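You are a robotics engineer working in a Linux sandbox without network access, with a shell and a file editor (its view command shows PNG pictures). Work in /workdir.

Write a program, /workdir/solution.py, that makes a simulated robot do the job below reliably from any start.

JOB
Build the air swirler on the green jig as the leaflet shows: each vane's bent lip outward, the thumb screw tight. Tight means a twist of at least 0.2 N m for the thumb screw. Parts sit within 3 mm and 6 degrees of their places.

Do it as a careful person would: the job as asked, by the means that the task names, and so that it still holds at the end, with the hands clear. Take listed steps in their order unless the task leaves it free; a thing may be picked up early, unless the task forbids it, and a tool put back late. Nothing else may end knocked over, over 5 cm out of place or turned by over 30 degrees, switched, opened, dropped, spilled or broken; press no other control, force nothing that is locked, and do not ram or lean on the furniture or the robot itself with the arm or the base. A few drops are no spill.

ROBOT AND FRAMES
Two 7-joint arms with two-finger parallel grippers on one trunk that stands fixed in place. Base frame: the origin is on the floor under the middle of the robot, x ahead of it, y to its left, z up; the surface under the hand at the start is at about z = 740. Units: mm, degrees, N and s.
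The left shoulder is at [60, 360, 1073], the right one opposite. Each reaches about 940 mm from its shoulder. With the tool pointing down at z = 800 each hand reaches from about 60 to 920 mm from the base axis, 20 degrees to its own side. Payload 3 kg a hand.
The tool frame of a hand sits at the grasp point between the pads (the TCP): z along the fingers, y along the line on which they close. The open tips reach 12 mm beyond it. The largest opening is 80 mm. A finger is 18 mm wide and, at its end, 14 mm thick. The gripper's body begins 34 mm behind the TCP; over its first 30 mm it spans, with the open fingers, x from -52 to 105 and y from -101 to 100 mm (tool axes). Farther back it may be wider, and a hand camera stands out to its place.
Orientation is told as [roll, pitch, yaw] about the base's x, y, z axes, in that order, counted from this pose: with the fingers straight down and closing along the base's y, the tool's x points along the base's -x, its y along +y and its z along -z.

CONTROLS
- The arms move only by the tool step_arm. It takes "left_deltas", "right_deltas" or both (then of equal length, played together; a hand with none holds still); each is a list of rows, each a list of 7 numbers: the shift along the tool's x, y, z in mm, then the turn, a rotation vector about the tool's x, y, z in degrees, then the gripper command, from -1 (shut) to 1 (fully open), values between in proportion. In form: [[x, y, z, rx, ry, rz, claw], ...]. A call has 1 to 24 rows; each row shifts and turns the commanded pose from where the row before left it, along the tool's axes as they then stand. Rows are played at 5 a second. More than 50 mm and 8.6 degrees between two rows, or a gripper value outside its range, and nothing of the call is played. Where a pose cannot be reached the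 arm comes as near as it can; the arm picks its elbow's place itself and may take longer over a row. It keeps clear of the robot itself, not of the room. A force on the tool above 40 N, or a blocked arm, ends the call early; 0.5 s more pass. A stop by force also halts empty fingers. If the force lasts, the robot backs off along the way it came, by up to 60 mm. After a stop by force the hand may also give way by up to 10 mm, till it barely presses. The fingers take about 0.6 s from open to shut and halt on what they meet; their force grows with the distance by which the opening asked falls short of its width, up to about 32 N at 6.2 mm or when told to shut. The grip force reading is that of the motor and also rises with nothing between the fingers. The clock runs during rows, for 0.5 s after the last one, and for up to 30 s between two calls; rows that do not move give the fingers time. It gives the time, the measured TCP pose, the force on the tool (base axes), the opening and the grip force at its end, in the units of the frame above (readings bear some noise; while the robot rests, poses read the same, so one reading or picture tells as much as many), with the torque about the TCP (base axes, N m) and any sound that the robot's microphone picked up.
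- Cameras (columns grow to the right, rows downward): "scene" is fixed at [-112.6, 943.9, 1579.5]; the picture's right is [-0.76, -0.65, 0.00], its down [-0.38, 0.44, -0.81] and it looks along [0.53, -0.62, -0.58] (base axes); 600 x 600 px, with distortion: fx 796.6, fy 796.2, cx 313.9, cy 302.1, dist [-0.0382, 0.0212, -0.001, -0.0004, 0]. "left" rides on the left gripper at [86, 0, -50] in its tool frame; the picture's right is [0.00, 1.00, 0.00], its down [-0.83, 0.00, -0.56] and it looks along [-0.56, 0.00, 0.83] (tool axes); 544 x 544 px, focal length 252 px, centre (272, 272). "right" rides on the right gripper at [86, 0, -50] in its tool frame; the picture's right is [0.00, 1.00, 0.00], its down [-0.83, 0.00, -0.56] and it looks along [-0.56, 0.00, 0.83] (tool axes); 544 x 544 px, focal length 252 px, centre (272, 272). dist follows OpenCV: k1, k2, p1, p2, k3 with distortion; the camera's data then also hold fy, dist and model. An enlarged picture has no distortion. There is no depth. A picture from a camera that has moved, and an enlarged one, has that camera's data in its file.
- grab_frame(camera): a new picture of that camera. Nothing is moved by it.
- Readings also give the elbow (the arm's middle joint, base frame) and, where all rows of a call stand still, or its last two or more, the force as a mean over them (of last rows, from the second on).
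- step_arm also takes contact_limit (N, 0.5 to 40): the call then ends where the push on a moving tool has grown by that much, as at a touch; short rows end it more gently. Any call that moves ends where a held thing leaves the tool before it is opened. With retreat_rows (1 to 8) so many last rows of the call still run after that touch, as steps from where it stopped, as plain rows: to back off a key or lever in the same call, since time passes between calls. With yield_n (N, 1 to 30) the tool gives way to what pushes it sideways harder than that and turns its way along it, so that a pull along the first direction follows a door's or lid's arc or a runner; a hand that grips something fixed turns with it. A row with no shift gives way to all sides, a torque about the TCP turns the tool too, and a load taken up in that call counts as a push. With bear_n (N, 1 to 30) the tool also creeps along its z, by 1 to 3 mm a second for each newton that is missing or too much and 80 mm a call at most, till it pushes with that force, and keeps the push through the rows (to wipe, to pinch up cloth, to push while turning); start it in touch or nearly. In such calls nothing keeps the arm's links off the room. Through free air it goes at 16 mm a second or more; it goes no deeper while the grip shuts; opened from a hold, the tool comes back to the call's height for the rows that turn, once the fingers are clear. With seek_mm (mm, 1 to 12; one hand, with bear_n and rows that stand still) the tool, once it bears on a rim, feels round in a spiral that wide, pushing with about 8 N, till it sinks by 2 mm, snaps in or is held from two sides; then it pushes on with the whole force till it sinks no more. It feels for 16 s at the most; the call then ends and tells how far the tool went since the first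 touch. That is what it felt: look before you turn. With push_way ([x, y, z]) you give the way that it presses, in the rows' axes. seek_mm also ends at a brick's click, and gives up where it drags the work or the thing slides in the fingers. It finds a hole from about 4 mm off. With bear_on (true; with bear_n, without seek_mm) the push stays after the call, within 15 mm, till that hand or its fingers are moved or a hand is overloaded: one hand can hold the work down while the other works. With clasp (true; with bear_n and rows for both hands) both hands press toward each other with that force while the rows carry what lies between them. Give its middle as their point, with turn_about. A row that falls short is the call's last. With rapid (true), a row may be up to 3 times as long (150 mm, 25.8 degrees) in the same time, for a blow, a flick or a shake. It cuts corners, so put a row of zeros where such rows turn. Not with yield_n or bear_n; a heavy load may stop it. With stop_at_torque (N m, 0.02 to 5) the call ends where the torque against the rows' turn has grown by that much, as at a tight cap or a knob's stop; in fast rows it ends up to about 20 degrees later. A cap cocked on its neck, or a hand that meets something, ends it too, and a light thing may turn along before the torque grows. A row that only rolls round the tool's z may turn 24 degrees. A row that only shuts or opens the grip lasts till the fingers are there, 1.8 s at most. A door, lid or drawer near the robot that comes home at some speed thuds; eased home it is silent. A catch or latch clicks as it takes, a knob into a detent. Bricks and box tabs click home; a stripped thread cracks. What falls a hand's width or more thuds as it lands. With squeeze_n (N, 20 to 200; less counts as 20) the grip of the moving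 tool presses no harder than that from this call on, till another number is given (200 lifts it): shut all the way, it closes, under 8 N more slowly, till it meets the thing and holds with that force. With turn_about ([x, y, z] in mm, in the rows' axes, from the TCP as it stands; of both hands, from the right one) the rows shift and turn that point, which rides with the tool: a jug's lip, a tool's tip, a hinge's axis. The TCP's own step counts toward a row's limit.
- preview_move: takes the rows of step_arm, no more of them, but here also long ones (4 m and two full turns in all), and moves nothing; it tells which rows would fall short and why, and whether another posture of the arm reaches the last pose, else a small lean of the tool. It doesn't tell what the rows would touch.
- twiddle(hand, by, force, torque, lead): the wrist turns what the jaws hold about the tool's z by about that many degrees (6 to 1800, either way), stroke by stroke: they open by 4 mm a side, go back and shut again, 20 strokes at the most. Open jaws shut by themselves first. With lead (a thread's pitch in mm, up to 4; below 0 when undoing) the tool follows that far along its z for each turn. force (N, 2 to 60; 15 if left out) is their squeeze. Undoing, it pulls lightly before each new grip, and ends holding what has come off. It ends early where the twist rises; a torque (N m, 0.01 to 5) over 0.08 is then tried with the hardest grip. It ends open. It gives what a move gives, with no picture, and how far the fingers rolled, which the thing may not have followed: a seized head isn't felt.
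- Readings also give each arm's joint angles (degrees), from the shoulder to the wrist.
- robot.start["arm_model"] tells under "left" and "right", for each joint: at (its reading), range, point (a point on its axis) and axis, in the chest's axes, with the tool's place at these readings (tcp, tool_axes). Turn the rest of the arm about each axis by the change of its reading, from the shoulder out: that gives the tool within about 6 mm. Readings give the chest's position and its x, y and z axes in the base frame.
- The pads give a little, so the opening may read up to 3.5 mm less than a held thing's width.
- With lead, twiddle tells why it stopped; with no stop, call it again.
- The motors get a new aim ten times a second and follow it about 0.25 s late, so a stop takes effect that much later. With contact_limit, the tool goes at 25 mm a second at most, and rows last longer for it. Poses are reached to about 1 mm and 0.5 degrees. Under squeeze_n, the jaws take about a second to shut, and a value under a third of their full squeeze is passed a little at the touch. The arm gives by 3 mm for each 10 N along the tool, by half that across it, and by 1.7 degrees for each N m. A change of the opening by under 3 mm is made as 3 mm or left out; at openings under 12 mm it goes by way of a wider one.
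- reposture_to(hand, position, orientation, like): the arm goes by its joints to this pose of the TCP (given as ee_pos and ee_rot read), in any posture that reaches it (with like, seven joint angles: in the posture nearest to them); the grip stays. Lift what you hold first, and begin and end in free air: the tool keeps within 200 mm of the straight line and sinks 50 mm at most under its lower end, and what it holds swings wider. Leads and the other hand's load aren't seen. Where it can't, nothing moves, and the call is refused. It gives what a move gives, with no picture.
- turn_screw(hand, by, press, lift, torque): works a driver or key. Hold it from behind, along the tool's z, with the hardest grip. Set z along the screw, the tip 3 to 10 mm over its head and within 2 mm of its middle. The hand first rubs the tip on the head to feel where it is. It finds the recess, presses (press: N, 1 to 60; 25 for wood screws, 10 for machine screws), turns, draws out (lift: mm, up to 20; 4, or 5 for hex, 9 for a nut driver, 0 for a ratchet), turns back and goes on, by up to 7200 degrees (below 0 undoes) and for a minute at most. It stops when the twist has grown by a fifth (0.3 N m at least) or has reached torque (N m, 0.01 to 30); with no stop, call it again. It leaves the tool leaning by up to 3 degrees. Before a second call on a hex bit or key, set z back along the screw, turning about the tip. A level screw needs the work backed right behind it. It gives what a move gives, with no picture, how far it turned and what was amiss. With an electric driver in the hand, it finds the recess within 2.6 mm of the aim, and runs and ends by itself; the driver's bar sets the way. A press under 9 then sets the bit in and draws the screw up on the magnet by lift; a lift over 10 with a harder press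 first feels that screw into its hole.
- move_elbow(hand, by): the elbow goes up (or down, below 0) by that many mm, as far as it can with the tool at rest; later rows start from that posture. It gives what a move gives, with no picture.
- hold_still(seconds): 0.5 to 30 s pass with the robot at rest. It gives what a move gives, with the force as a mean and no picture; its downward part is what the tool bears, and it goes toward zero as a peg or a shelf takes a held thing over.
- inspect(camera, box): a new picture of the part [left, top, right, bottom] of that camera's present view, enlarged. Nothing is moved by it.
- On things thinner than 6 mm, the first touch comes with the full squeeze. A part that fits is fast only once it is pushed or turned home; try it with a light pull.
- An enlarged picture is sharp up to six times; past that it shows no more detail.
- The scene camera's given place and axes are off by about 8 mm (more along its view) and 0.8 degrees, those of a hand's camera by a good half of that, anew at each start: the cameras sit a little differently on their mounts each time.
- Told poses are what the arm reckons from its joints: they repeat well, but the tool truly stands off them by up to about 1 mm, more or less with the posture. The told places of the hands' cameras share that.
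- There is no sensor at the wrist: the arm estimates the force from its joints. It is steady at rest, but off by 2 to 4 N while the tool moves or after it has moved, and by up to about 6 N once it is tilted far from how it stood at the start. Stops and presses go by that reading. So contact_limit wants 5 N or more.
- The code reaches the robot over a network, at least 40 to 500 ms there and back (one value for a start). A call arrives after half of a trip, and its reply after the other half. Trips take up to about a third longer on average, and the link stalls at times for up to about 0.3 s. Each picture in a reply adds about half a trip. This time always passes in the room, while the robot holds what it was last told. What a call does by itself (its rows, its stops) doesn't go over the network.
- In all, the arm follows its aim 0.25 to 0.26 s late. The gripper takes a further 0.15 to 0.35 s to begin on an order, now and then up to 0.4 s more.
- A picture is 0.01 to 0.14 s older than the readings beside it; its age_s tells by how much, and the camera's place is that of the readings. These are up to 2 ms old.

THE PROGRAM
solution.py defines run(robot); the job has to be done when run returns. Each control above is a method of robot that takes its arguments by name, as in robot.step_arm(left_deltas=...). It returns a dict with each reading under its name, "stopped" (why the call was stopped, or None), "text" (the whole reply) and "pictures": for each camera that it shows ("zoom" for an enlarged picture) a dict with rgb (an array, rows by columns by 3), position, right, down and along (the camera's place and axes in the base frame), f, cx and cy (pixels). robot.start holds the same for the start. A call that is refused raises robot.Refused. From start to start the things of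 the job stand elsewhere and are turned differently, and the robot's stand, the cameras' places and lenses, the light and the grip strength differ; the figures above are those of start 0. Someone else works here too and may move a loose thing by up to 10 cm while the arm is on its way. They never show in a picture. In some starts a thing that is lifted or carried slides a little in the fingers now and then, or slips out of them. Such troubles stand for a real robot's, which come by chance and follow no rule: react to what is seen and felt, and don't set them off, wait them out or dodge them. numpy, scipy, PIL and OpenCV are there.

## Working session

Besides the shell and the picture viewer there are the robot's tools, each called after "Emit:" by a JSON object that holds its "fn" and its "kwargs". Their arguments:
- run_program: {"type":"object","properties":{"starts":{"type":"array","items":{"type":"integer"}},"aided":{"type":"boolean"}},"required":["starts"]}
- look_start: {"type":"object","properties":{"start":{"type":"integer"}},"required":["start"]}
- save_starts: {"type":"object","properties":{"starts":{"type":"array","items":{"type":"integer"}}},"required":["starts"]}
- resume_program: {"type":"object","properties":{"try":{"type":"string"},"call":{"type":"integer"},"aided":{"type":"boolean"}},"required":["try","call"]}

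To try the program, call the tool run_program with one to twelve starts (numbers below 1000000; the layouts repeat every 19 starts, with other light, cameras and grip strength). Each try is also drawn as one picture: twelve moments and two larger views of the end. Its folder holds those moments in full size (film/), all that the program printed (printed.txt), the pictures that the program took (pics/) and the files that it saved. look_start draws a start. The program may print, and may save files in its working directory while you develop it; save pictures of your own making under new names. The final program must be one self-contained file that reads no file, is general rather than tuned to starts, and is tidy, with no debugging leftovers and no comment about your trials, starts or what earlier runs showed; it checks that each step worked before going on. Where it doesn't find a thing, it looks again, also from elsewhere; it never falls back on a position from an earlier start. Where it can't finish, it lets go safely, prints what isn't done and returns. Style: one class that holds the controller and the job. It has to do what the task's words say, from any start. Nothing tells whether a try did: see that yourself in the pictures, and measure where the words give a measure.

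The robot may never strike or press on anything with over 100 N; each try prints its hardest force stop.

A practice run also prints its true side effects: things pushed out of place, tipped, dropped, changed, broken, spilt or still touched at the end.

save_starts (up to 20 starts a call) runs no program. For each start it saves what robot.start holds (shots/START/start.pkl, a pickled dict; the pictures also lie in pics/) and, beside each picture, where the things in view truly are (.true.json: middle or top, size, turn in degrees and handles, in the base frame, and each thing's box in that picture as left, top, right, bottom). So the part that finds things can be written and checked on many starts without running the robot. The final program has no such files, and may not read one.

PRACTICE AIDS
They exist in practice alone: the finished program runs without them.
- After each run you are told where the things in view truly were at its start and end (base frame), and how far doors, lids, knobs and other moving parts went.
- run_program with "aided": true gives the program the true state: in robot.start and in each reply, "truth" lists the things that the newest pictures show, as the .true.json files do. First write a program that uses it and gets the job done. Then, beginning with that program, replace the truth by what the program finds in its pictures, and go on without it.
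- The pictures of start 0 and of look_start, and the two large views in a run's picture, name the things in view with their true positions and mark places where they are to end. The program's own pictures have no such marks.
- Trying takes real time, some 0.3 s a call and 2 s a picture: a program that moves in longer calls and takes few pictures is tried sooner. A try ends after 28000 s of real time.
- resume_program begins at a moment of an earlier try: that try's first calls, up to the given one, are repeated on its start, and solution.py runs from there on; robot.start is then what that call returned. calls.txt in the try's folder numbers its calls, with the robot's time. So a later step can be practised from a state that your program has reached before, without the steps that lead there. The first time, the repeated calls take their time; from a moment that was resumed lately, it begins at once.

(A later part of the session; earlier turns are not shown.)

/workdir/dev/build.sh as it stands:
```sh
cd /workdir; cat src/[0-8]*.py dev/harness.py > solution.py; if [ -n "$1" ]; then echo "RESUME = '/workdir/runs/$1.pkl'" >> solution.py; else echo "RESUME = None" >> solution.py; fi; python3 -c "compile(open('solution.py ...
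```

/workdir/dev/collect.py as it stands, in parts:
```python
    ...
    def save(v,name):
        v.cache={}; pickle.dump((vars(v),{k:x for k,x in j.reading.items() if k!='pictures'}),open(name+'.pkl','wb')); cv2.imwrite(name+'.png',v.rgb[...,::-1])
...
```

```bash
cd /workdir/runs; python3 - <<'E'
import glob,re
from PIL import Image, ImageDraw
d='035_start160/pics'
ns=sorted(int(re.search(r'(\d+)_zoom',f)[1]) for f in glob.glob(d+'/*_zoom.png'))
ns=[n for n in ns if n>265]; print(len(ns),ns)
S=200; C=9
o=Image.new('RGB',(S*C,S*((len(ns)+C-1)//C)))
for k,n in enumerate(ns):
    im=Image.open(f'{d}/{n:03d}_zoom.png').convert('RGB').resize((S,S))
    ImageDraw.Draw(im).text((4,4),f'{n}',fill=(0,255,255))
    o.paste(im,(k%C*S,k//C*S))
o.save('/workdir/dev/ev.png')
E
sed -n '245,400p' 035_start160/calls.txt | awk '{printf "%s:%d%s ", $1,$2,($4=="step_arm"?"":substr($4,1,3))}'
```

```text
88 [273, 284, 292, 303, 306, 308, 310, 313, 315, 317, 319, 321, 323, 325, 328, 330, 332, 334, 336, 338, 341, 343, 345, 347, 351, 353, 355, 357, 360, 362, 364, 366, 376, 378, 380, 382, 384, 386, 389, 391, 400, 402, 405, 407, 409, 411, 413, 415, 425, 427, 429, 431, 433, 435, 437, 439, 449, 451, 453, 455, 457, 459, 462, 464, 473, 475, 477, 480, 482, 484, 486, 488, 491, 501, 512, 517, 519, 521, 523, 526, 528, 530, 532, 536, 547, 557, 559, 578]
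245:459 246:461 247:463 248:468 249:470 250:470ins 251:472 252:474 253:475 254:477 255:478 256:482 257:484 258:486 259:487 260:487ins 261:489 262:494 263:494ins 264:496 265:497ins 266:499 267:500ins 268:502 269:503ins 270:509 271:510ins 272:512 273:513ins 274:515 275:516ins 276:518 277:519ins 278:526 279:526ins 280:529 281:529ins 282:532 283:532ins 284:535 285:535ins 286:542 287:542ins 288:545 289:545ins 290:548 291:548ins 292:551 293:551ins 294:560 295:560ins 296:563 297:563ins 298:566 299:566ins 300:569 301:569ins 302:574 303:577 304:581 305:581ins 306:584 307:584ins 308:586 309:587ins 310:589 311:590ins 312:596 313:597ins 314:599 315:600ins 316:603 317:603ins 318:606 319:607ins 320:612 321:615 322:619 323:622 324:626 325:629 326:630 327:632 328:633ins 329:635 330:636ins 331:639 332:639ins 333:642 334:643ins 335:649 336:649ins 337:652 338:652ins 339:656 340:656ins 341:659 342:659ins 343:665 344:668 345:672 346:674 347:678 348:681 349:682 350:685 351:685ins 352:688 353:688ins 354:692 355:692ins 356:695 357:695ins 358:702 359:702ins 360:705 361:705ins 362:708 363:709ins 364:712 365:712ins 366:719 367:721 368:725 369:727 370:732 371:734 372:736 373:738 374:738ins 375:741 376:741ins 377:744 378:745ins 379:748 380:748ins 381:755 382:755ins 383:758 384:758ins 385:761 386:762ins 387:765 388:765ins 389:771 390:773 391:777 392:780 393:784 394:786 395:788 396:790 397:790ins 398:793 399:793ins 400:797 
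```

View /workdir/dev/ev.png

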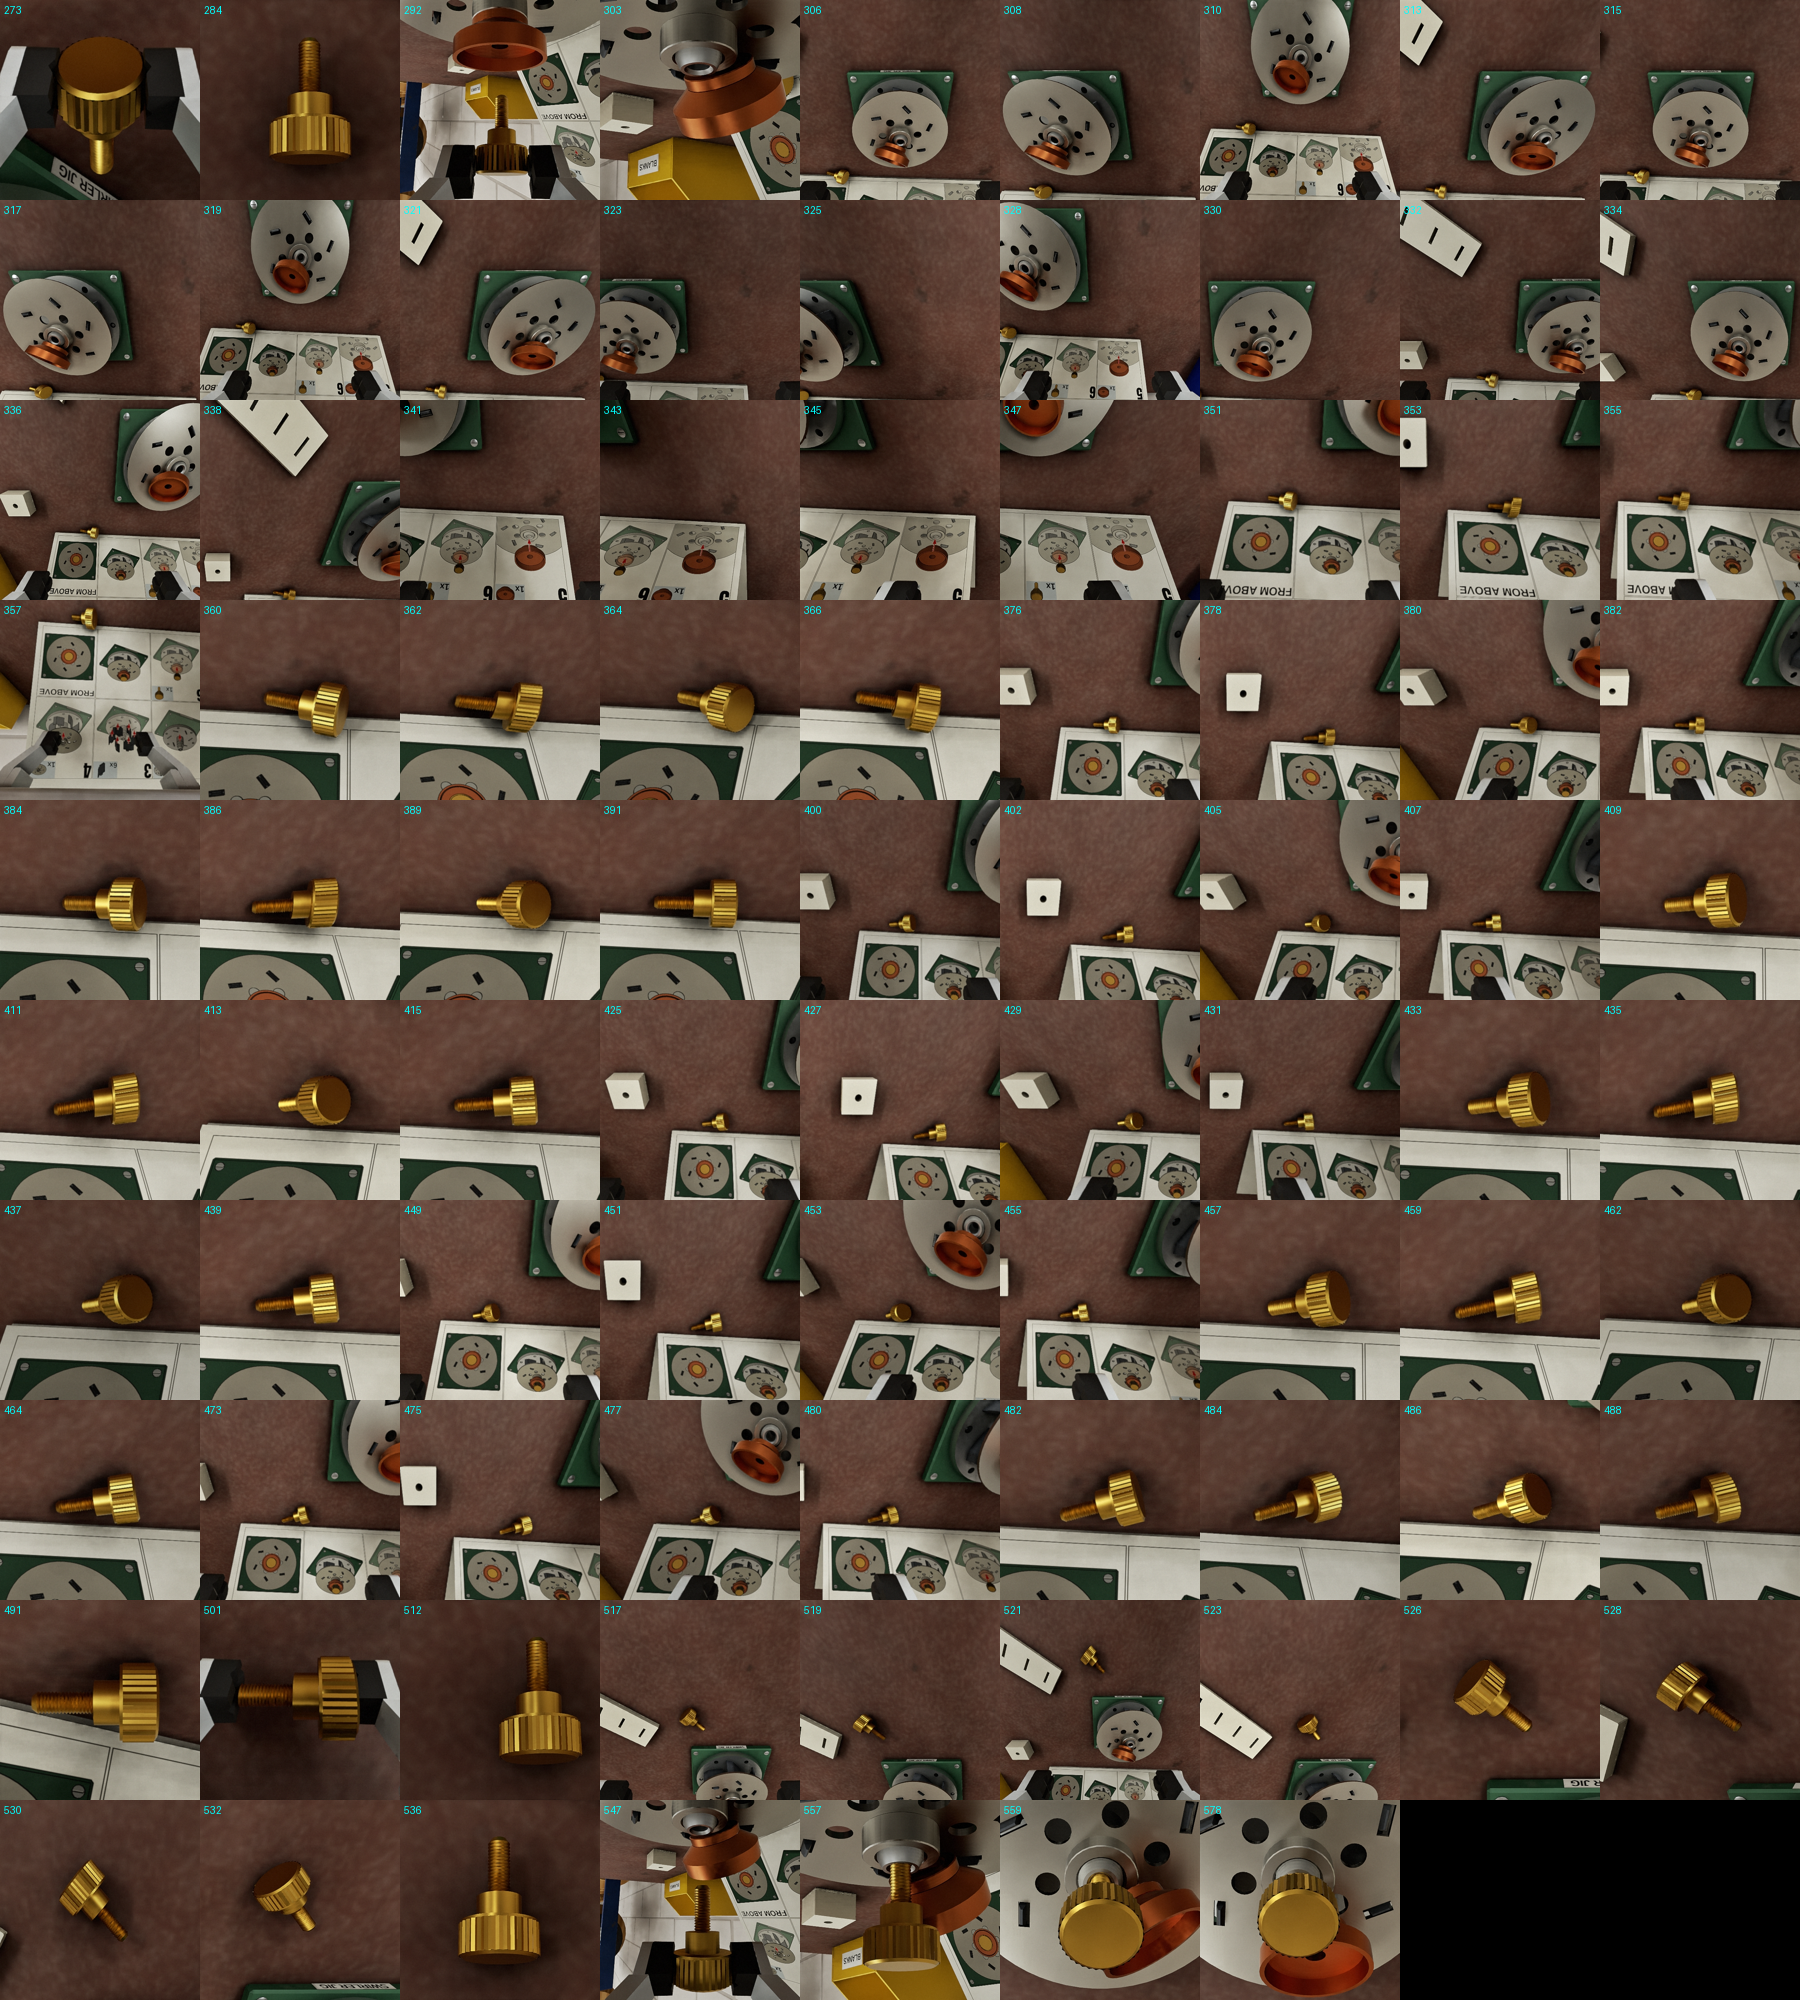

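```bash
cd /workdir; cat > solution.py <<'E'
import numpy as np
from PIL import Image
def run(robot):
    s = robot.start
    print({k: v for k, v in s.items() if k not in ('pictures', 'arm_model', 'text', 'truth')})
    for t in s.get('truth', []): print(t)
    for cam in ('left', 'right'):
        r = robot.grab_frame(camera=cam)
        r = robot.inspect(camera=cam, box=[150, 150, 394, 394])
    r = robot.inspect(camera='scene', box=[250, 220, 420, 390])
    for t in r.get('truth', []): print(t)
E
```

```text
(no output)
```

Emit:
{"fn": "resume_program", "kwargs": {"try": "035_start160", "call": 256}}

```text
start 160: the program ran to its end; ended at 484 s after 5 calls; force stops 0; side effects: sw cone is still touched; sw screw is still touched; picture: runs/036_start160/film.png
truly, at the start (base frame, mm): back plate middle [625.0, 297.0, 773.0], turned -23.0 degrees; swirl vane middle [547.0, -88.0, 769.0], turned -35.0 degrees; swirl vane middle [526.0, -117.0, 769.0], turned -35.0 degrees; swirl vane middle [505.0, -147.0, 769.0], turned -35.0 degrees; swirl vane middle [484.0, -176.0, 769.0], turned -35.0 degrees; swirl vane middle [463.0, -206.0, 769.0], turned -35.0 degrees; swirl vane middle [443.0, -235.0, 769.0], turned -35.0 degrees; shroud plate middle [630.0, 548.0, 747.0], turned -51.0 degrees; flame cone middle [539.0, 57.0, 750.0], turned 8.0 degrees; thumb screw middle [675.0, -51.0, 754.0], turned -50.0 degrees; swirler leaflet middle [908.0, 58.0, 873.0], turned -93.0 degrees; vane comb middle [490.0, -162.0, 745.0], turned -125.0 degrees; screw block middle [720.0, -200.0, 754.0], turned -90.0 degrees
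truly, at the end (base frame, mm): back plate middle [650.0, 70.0, 785.0], turned -30.0 degrees; swirl vane middle [609.0, 73.0, 781.0], turned -139.0 degrees; swirl vane middle [626.0, 36.0, 781.0], turned -80.0 degrees; swirl vane middle [691.0, 66.0, 781.0], turned 41.0 degrees; swirl vane middle [674.0, 104.0, 781.0], turned 100.0 degrees; swirl vane middle [633.0, 107.0, 781.0], turned 160.0 degrees; shroud plate middle [650.0, 69.0, 806.0], turned -90.0 degrees; flame cone middle [659.0, 57.0, 823.0], turned 62.0 degrees; thumb screw middle [661.0, 52.0, 838.0], turned 109.0 degrees; swirler leaflet middle [908.0, 58.0, 873.0], turned -93.0 degrees; screw block middle [720.0, -200.0, 754.0], turned -90.0 degrees; vane comb middle [490.0, -161.0, 745.0], turned -125.0 degrees; parts bin middle [940.0, -400.0, 800.0], turned -94.0 degrees
{'stopped': None, 'time_s': 482.0, 'left_ee_pos': [647.9, 73.3, 853.5], 'left_ee_rot': [-0.2, -45.2, -60.2], 'left_ft_force': [1.4, -0.4, 5.6], 'left_mean force': [1.3, -0.42, 5.8], 'left_moment': [-0.51, -0.02, -0.09], 'left_opening': 25.8, 'left_gripper_force': 36.2, 'left_joint angles': [-27.6, 50.4, 53.5, 123.8, 10.6, -8.4, -68.2], 'left_elbow': [334.0, 427.8, 1236.1], 'right_ee_pos': [700.3, -379.3, 1051.9], 'right_ee_rot': [0.2, 0.1, 0.1], 'right_ft_force': [-1.4, -0.9, -1.2], 'right_mean force': [-1.45, -0.8, -1.21], 'right_moment': [0.1, 0.03, -0.29], 'right_opening': 40.2, 'right_gripper_force': 0.1, 'right_joint angles': [0.3, 17.1, -2.3, 98.6, 1.0, 64.5, -2.5], 'right_elbow': [231.1, -361.9, 1351.0], "left joints allow a turn about the tool's z of": [220.0, -250.0], 'chest position': [-0.1, -0.3, 1073.1], 'chest axes': [[1.0, 0.0, 0.0001], [0.0, 1.0, 0.0001], [-0.0001, -0.0001, 1.0]]}
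```

View /workdir/runs/035_start160/pics/292_zoom.png

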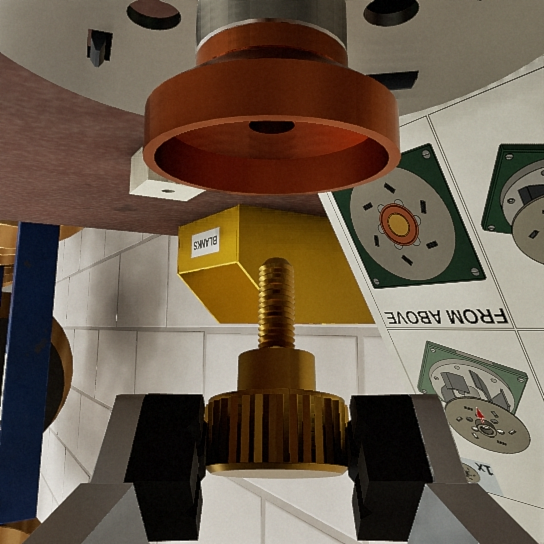

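```bash
cd /workdir; cat > solution.py <<'E'
import numpy as np
def show(r, robot):
    print(r['time_s'], r['left_ee_pos'], r['left_ee_rot'], r['left_ft_force'], r['left_opening'], r['left_joint angles'], r.get('stopped'))
    r = robot.inspect(camera='left', box=[170, 100, 374, 304])
    for t in r.get('truth', []):
        if 'cone' in str(t.get('name')) or 'thumb' in str(t.get('name')): print('   ', {k: v for k, v in t.items() if k in ('name', 'middle', 'size', 'top')})
def run(robot):
    show(robot.start, robot)
    for k in range(6):
        c = 1.5 * 0.7071
        show(robot.step_arm(left_deltas=[[c, 0, c, 0, 0, 0, -1]] * 2, contact_limit=12), robot)
E
```

```text
(no output)
```

Emit:
{"fn": "resume_program", "kwargs": {"try": "035_start160", "call": 255, "aided": true}}

```text
start 160: the program ran to its end; ended at 489 s after 13 calls; force stops 0; side effects: sw cone is still touched; sw screw is still touched; picture: runs/037_start160/film.png
truly, at the start (base frame, mm): back plate middle [625.0, 297.0, 773.0], turned -23.0 degrees; swirl vane middle [547.0, -88.0, 769.0], turned -35.0 degrees; swirl vane middle [526.0, -117.0, 769.0], turned -35.0 degrees; swirl vane middle [505.0, -147.0, 769.0], turned -35.0 degrees; swirl vane middle [484.0, -176.0, 769.0], turned -35.0 degrees; swirl vane middle [463.0, -206.0, 769.0], turned -35.0 degrees; swirl vane middle [443.0, -235.0, 769.0], turned -35.0 degrees; shroud plate middle [630.0, 548.0, 747.0], turned -51.0 degrees; flame cone middle [539.0, 57.0, 750.0], turned 8.0 degrees; thumb screw middle [675.0, -51.0, 754.0], turned -50.0 degrees; swirler leaflet middle [908.0, 58.0, 873.0], turned -93.0 degrees; vane comb middle [490.0, -162.0, 745.0], turned -125.0 degrees; screw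 block middle [720.0, -200.0, 754.0], turned -90.0 degrees
truly, at the end (base frame, mm): back plate middle [650.0, 70.0, 785.0], turned -30.0 degrees; swirl vane middle [609.0, 73.0, 781.0], turned -139.0 degrees; swirl vane middle [667.0, 32.0, 781.0], turned -20.0 degrees; swirl vane middle [626.0, 36.0, 781.0], turned -80.0 degrees; swirl vane middle [691.0, 66.0, 781.0], turned 41.0 degrees; swirl vane middle [633.0, 107.0, 781.0], turned 160.0 degrees; shroud plate middle [650.0, 69.0, 806.0], turned -90.0 degrees; flame cone middle [659.0, 58.0, 823.0], turned 61.0 degrees; thumb screw middle [661.0, 53.0, 838.0], turned 109.0 degrees; swirler leaflet middle [908.0, 58.0, 873.0], turned -93.0 degrees; screw block middle [720.0, -200.0, 754.0], turned -90.0 degrees; vane comb middle [490.0, -161.0, 745.0], turned -125.0 degrees; parts bin middle [940.0, -400.0, 800.0], turned -94.0 degrees
478.4 [648.0, 73.9, 871.1] [-0.3, -44.9, -60.1] [0.1, 2.5, 2.5] 25.8 [-28.4, 47.6, 54.6, 124.6, 11.7, -6.9, -67.3] None
    {'name': 'flame cone', 'size': [49.0, 49.0, 21.0]}
    {'name': 'thumb screw', 'size': [27.0, 27.0, 44.0]}
480.0 [647.8, 74.2, 867.9] [-0.3, -44.9, -60.1] [0.3, 2.9, 1.5] 25.8 [-28.2, 48.0, 54.3, 124.5, 11.5, -7.1, -67.4] None
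    {'name': 'flame cone', 'size': [49.0, 49.0, 21.0]}
    {'name': 'thumb screw', 'size': [27.0, 27.0, 44.0]}
481.7 [647.8, 74.1, 864.9] [-0.3, -45.0, -60.2] [0.2, 1.9, 1.9] 25.8 [-28.2, 48.6, 54.2, 124.4, 11.3, -7.4, -67.6] None
    {'name': 'flame cone', 'size': [49.0, 49.0, 21.0]}
    {'name': 'thumb screw', 'size': [27.0, 27.0, 44.0]}
483.3 [647.7, 74.3, 861.8] [-0.3, -45.0, -60.1] [0.3, 2.4, 2.0] 25.8 [-28.0, 49.0, 54.0, 124.3, 11.1, -7.7, -67.7] None
    {'name': 'flame cone', 'size': [49.0, 49.0, 21.0]}
    {'name': 'thumb screw', 'size': [27.0, 27.0, 44.0]}
484.9 [647.8, 73.9, 858.3] [-0.3, -44.9, -60.1] [0.4, 2.4, 1.1] 25.8 [-27.7, 49.4, 53.6, 124.1, 11.1, -7.8, -67.8] None
    {'name': 'flame cone', 'size': [49.0, 49.0, 21.0]}
    {'name': 'thumb screw', 'size': [27.0, 27.0, 44.0]}
486.6 [648.5, 73.7, 857.5] [-0.2, -45.1, -60.2] [1.6, 0.8, 4.9] 25.8 [-27.7, 49.8, 53.6, 124.0, 10.8, -8.1, -67.9] None
    {'name': 'flame cone', 'size': [49.0, 49.0, 21.0]}
    {'name': 'thumb screw', 'size': [27.0, 27.0, 44.0]}
488.2 [647.9, 74.4, 853.8] [-0.1, -45.2, -60.2] [1.8, -0.1, 4.6] 25.8 [-27.7, 50.3, 53.5, 124.0, 10.6, -8.6, -68.2] None
    {'name': 'flame cone', 'size': [49.0, 49.0, 21.0]}
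    {'name': 'thumb screw', 'size': [27.0, 27.0, 44.0]}
```

```bash
cd /workdir/runs; python3 - <<'E'
import glob,re
from PIL import Image, ImageDraw
fs=sorted(glob.glob('037_start160/pics/*_zoom.png'))[-7:]; print(fs)
S=400; C=4
o=Image.new('RGB',(S*C,S*2))
for k,f in enumerate(fs):
    im=Image.open(f).convert('RGB').resize((S,S)); o.paste(im,(k%C*S,k//C*S))
o.save('/workdir/dev/ev.png')
E
for s in 031_start122 033_start141 029_start103; do grep -E "^ +[0-9]+ c" $s/log.txt | sed -n '/> seat.*thumb/,/< bring/p' | cut -c1-170; done
```

```text
['037_start160/pics/300_zoom.png', '037_start160/pics/302_zoom.png', '037_start160/pics/304_zoom.png', '037_start160/pics/306_zoom.png', '037_start160/pics/308_zoom.png', '037_start160/pics/310_zoom.png', '037_start160/pics/312_zoom.png']
  624 c337 > seat left thumb screw flame cone <0 0 36 h180 l90>
  632 c340   fit v70 thumb screw q0.63 d -0.3 0.1 -2.4 -0.0 -0.8 0.4 <649 69 885 h164 l89>
  632 c340   fit v70 thumb screw q0.23 d 0.1 -0.2 -0.4 -0.0 0.0 1.5 <648 71 880 h-142 l90>
  632 c340   fit v70 thumb screw q0.30 d -0.8 0.3 -2.2 -0.0 0.8 0.5 <649 69 877 h-94 l89>
  632 c340   fit v70 thumb screw q0.23 d 0.2 0.3 -0.4 -0.0 -0.4 0.4 <648 70 872 h-171 l90>
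  632 c340   fit v70 thumb screw q0.16 d -0.7 0.6 -1.1 -0.0 0.3 -0.1 <648 70 869 h-71 l90>
  632 c340   fit v70 flame cone q0.77 d 1.1 0.1 0.2 0.2 0.5 0.0 <649 71 813 h-60 l1>
  632 c340 > lower left <647 74 851 h119 l45> 14.5 [24.8 -0.3 30.6]
  634 c341   offset [-0.98 -0.87  1.08]
  635 c342   offset [ 0.23 -0.24 -0.6 ]
  636 c343   offset [0.1  0.42 0.29]
  640 c344   eased [648.   73.  851.4] F [ 5.45 -2.52  6.73] open 26.5
  640 c344   offset [ 0.74 -1.28  0.5 ]
  640 c344   offset [ 0.74 -1.28  0.5 ]
  640 c344 < lower True cpu 0.0
  645 c348   fit v71 flame cone q0.96 d 1.4 0.3 0.3 0.1 -0.0 -0.0 <650 69 813 h-60 l0>
  645 c348   fit v71 thumb screw q0.88 d 0.3 0.3 -1.2 -0.0 0.5 0.0 <651 68 849 h-50 l89>
  645 c348 < bring True cpu 0.7
  420 c251 > seat left thumb screw flame cone <0 0 36 h60 l90>
  427 c254   fit v54 thumb screw q0.59 d -0.2 0.1 -1.5 -0.0 -0.7 0.6 <649 69 886 h168 l89>
  427 c254   fit v54 thumb screw q0.21 d -0.6 0.2 -0.6 0.0 -0.4 -0.4 <649 70 882 h68 l90>
  427 c254   fit v54 thumb screw q0.30 d 0.0 0.2 -2.1 -0.0 -0.2 -0.2 <649 69 878 h60 l90>
  427 c254   fit v54 thumb screw q0.16 d 0.3 0.4 -0.1 -0.0 0.5 0.2 <648 71 873 h-80 l89>
  427 c254   fit v54 thumb screw q0.23 d 0.6 -0.3 2.4 0.0 -3.6 1.5 <648 73 869 h142 l87>
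  427 c254   fit v54 thumb screw q0.55 d -1.4 0.5 -7.3 -0.0 -6.3 0.3 <652 64 887 h122 l84>
  427 c254   fit v54 flame cone q0.89 d 0.5 -0.3 0.1 0.0 -0.1 0.0 <650 71 813 h60 l0>
  427 c254 > lower left <648 75 851 h119 l46> 14.5 [24.8 -0.5 31.4]
  429 c255   offset [-2.15  0.32  2.2 ]
  430 c256   offset [0.05 0.32 1.6 ]
  431 c257   offset [-0.15 -0.08  1.1 ]
  435 c258   eased [647.5  74.4 851.6] F [ 4.53 -1.36 -1.99] open 26.3
  435 c258   offset [-0.45 -0.88  0.3 ]
  435 c258   offset [-0.45 -0.88  0.3 ]
  435 c258 < lower True cpu 0.0
  439 c262   fit v55 flame cone q0.97 d -0.5 -0.1 0.1 0.1 -0.1 0.0 <650 70 813 h60 l0>
  439 c262   fit v55 thumb screw q0.69 d 0.2 0.5 -0.3 -0.0 0.9 -0.1 <650 70 849 h-54 l89>
  439 c262 < bring True cpu 0.8
  412 c247 > seat left thumb screw flame cone <0 0 36 h180 l90>
  419 c249   shut left 26.4
  419 c250   fit v54 thumb screw q0.67 d -0.2 -0.2 -1.6 -0.0 -1.1 1.1 <652 68 886 h161 l89>
  419 c250   fit v54 thumb screw q0.37 d -0.1 -0.2 -0.4 -0.0 0.4 1.3 <651 69 882 h-136 l90>
  419 c250   fit v54 thumb screw q0.31 d -0.5 -0.2 -2.4 -0.0 0.6 1.3 <652 68 879 h-126 l89>
  419 c250   fit v54 thumb screw q0.22 d 0.1 0.2 -0.2 0.0 0.4 -0.6 <651 69 874 h7 l90>
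  419 c250   fit v54 thumb screw q0.22 d -0.1 0.9 0.2 -0.0 -0.3 -0.9 <650 69 870 h51 l90>
  419 c250   fit v54 flame cone q0.88 d -0.7 0.3 -0.0 0.0 -0.2 -0.0 <650 69 813 h-60 l0>
  419 c250 > lower left <647 74 851 h119 l46> 14.5 [24.7 -0.6 31.1]
  421 c251   offset [0.98 0.88 2.73]
  422 c252   offset [-0.22  0.08  1.53]
  423 c253   offset [-0.02 -0.12  1.63]
  426 c254   eased [648.   73.6 851.4] F [-0.77 -1.79 -0.83] open 26.3
  426 c254   offset [ 0.42 -0.31  0.53]
  426 c254   offset [ 0.42 -0.31  0.53]
  426 c254 < lower True cpu 0.0
  430 c258   fit v55 flame cone q0.87 d -0.7 0.5 0.0 0.0 0.1 0.0 <650 70 813 h-60 l0>
  430 c258   fit v55 thumb screw q0.86 d -0.1 0.2 1.6 -0.0 0.9 0.6 <649 71 849 h-94 l89>
  430 c258 < bring True cpu 0.7
```

View /workdir/dev/ev.png

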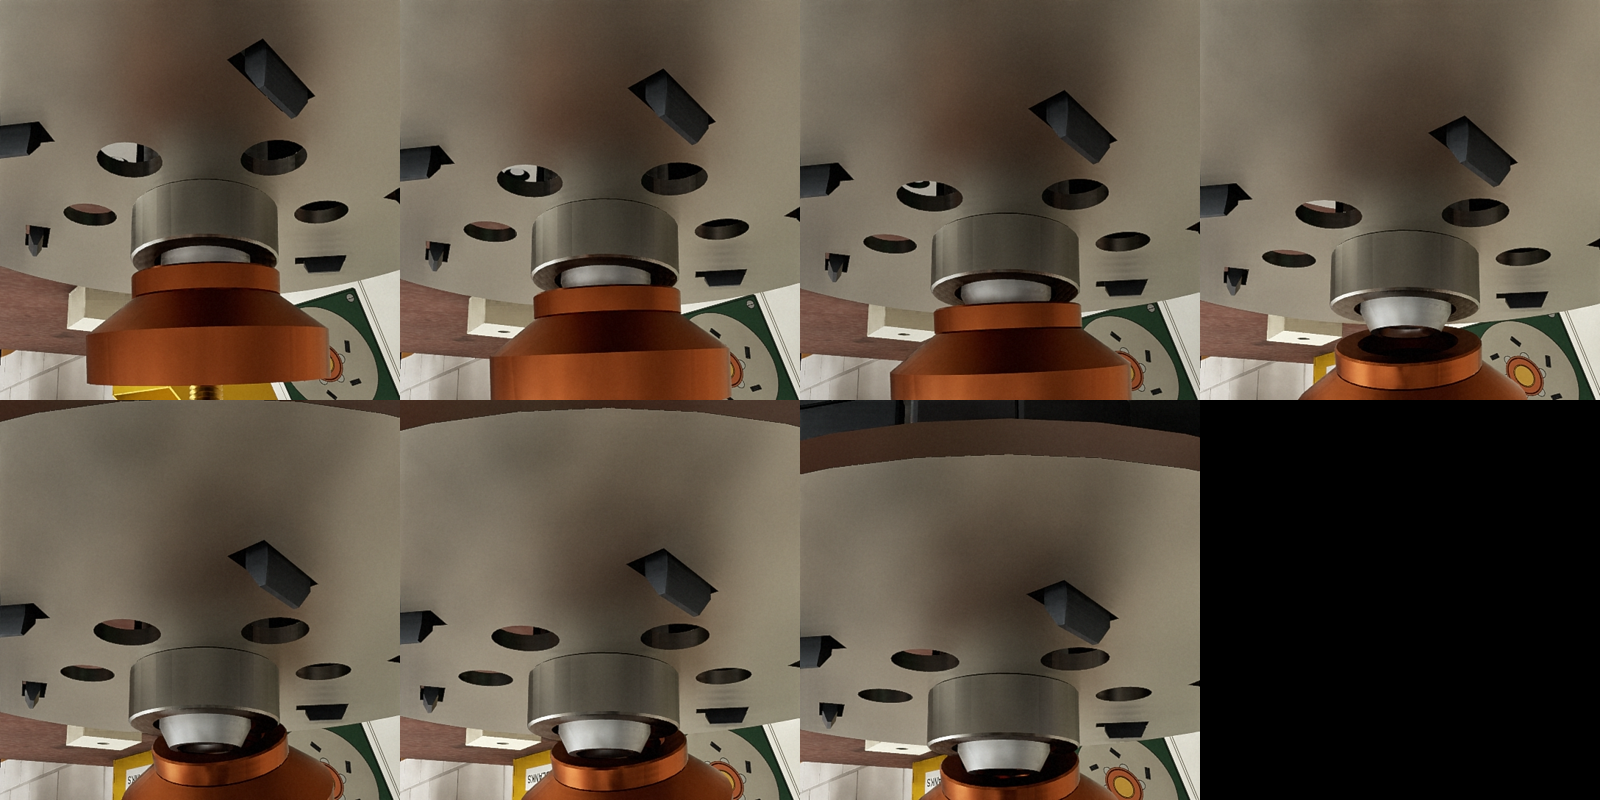

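```bash
cd /workdir; sh dev/build.sh; echo "LIMIT[0] = 490" >> solution.py
```

```text
(no output)
```

Emit:
{"fn": "run_program", "kwargs": {"starts": [160]}}

```text
start 160: the program ran to its end; ended at 518 s after 272 calls; force stops 0; side effects: none; picture: runs/038_start160/film.png
truly, at the start (base frame, mm): back plate middle [625.0, 297.0, 773.0], turned -23.0 degrees; swirl vane middle [547.0, -88.0, 769.0], turned -35.0 degrees; swirl vane middle [526.0, -117.0, 769.0], turned -35.0 degrees; swirl vane middle [505.0, -147.0, 769.0], turned -35.0 degrees; swirl vane middle [484.0, -176.0, 769.0], turned -35.0 degrees; swirl vane middle [463.0, -206.0, 769.0], turned -35.0 degrees; swirl vane middle [443.0, -235.0, 769.0], turned -35.0 degrees; shroud plate middle [630.0, 548.0, 747.0], turned -51.0 degrees; flame cone middle [539.0, 57.0, 750.0], turned 8.0 degrees; thumb screw middle [675.0, -51.0, 754.0], turned -50.0 degrees; swirler leaflet middle [908.0, 58.0, 873.0], turned -93.0 degrees; vane comb middle [490.0, -162.0, 745.0], turned -125.0 degrees; screw block middle [720.0, -200.0, 754.0], turned -90.0 degrees
truly, at the end (base frame, mm): back plate middle [650.0, 70.0, 785.0], turned -30.0 degrees; swirl vane middle [610.0, 74.0, 781.0], turned -140.0 degrees; swirl vane middle [668.0, 32.0, 781.0], turned -20.0 degrees; swirl vane middle [627.0, 37.0, 781.0], turned -80.0 degrees; swirl vane middle [691.0, 66.0, 781.0], turned 40.0 degrees; swirl vane middle [675.0, 104.0, 781.0], turned 101.0 degrees; swirl vane middle [634.0, 107.0, 781.0], turned 160.0 degrees; shroud plate middle [651.0, 69.0, 806.0], turned -90.0 degrees; flame cone middle [651.0, 69.0, 824.0], turned -52.0 degrees; thumb screw middle [482.0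, -21.0, 754.0], turned 135.0 degrees; vane comb middle [490.0, -162.0, 745.0], turned -125.0 degrees; screw block middle [720.0, -200.0, 754.0], turned -90.0 degrees; parts bin middle [940.0, -400.0, 800.0], turned -94.0 degrees
Setback: the thumb screw slipped out of the fingers
CRASH Halt('time')
```

```bash
cd /workdir; ls; ls dev; ls dev/src; wc -l dev/src/*
```

```text
dev
mont.py
pics
runs
shots
solution.py
src
start0
ba.py
ba3.pkl
base.py
build.sh
c1.py
c2.py
c3.py
c4.py
c5.py
c6.py
c7.py
c8.py
chk125.png
collect.py
core.py
e1.py
e2.py
e3.py
e4.py
e_tmp.py
ed.py
ev.png
ev032.png
exp.py
f0.py
f1.py
f2.py
f3.py
f4.py
f5.py
f6.py
f7.py
f8.py
final.sh
g1.py
g2.py
g3.py
g4.py
g5.py
g6.py
g7.py
h1.py
h2.py
harness.py
jigs.py
l1.py
l2.py
l3.py
l4.py
l5.py
l6.py
l7.py
m1.py
m2.py
m3.py
m4.py
m5.py
mk.sh
patch_old.txt
sim.py
src_v1
src_v2
sum.sh
t1.py
t2.py
t3.py
t4.py
t5.py
tile.py
util.pyls: cannot access 'dev/src': No such file or directory
wc: 'dev/src/*': No such file or directory
```

```bash
cd /workdir/dev/src; cat 40_handling.py
```

```text
bash: cd: /workdir/dev/src: No such file or directory
cat: 40_handling.py: No such file or directory
```

```bash
cd /workdir/dev/src; cat 50_job.py; cat 90_run.txt
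```

```text
bash: cd: /workdir/dev/src: No such file or directory
cat: 50_job.py: No such file or directory
cat: 90_run.txt: No such file or directory
```

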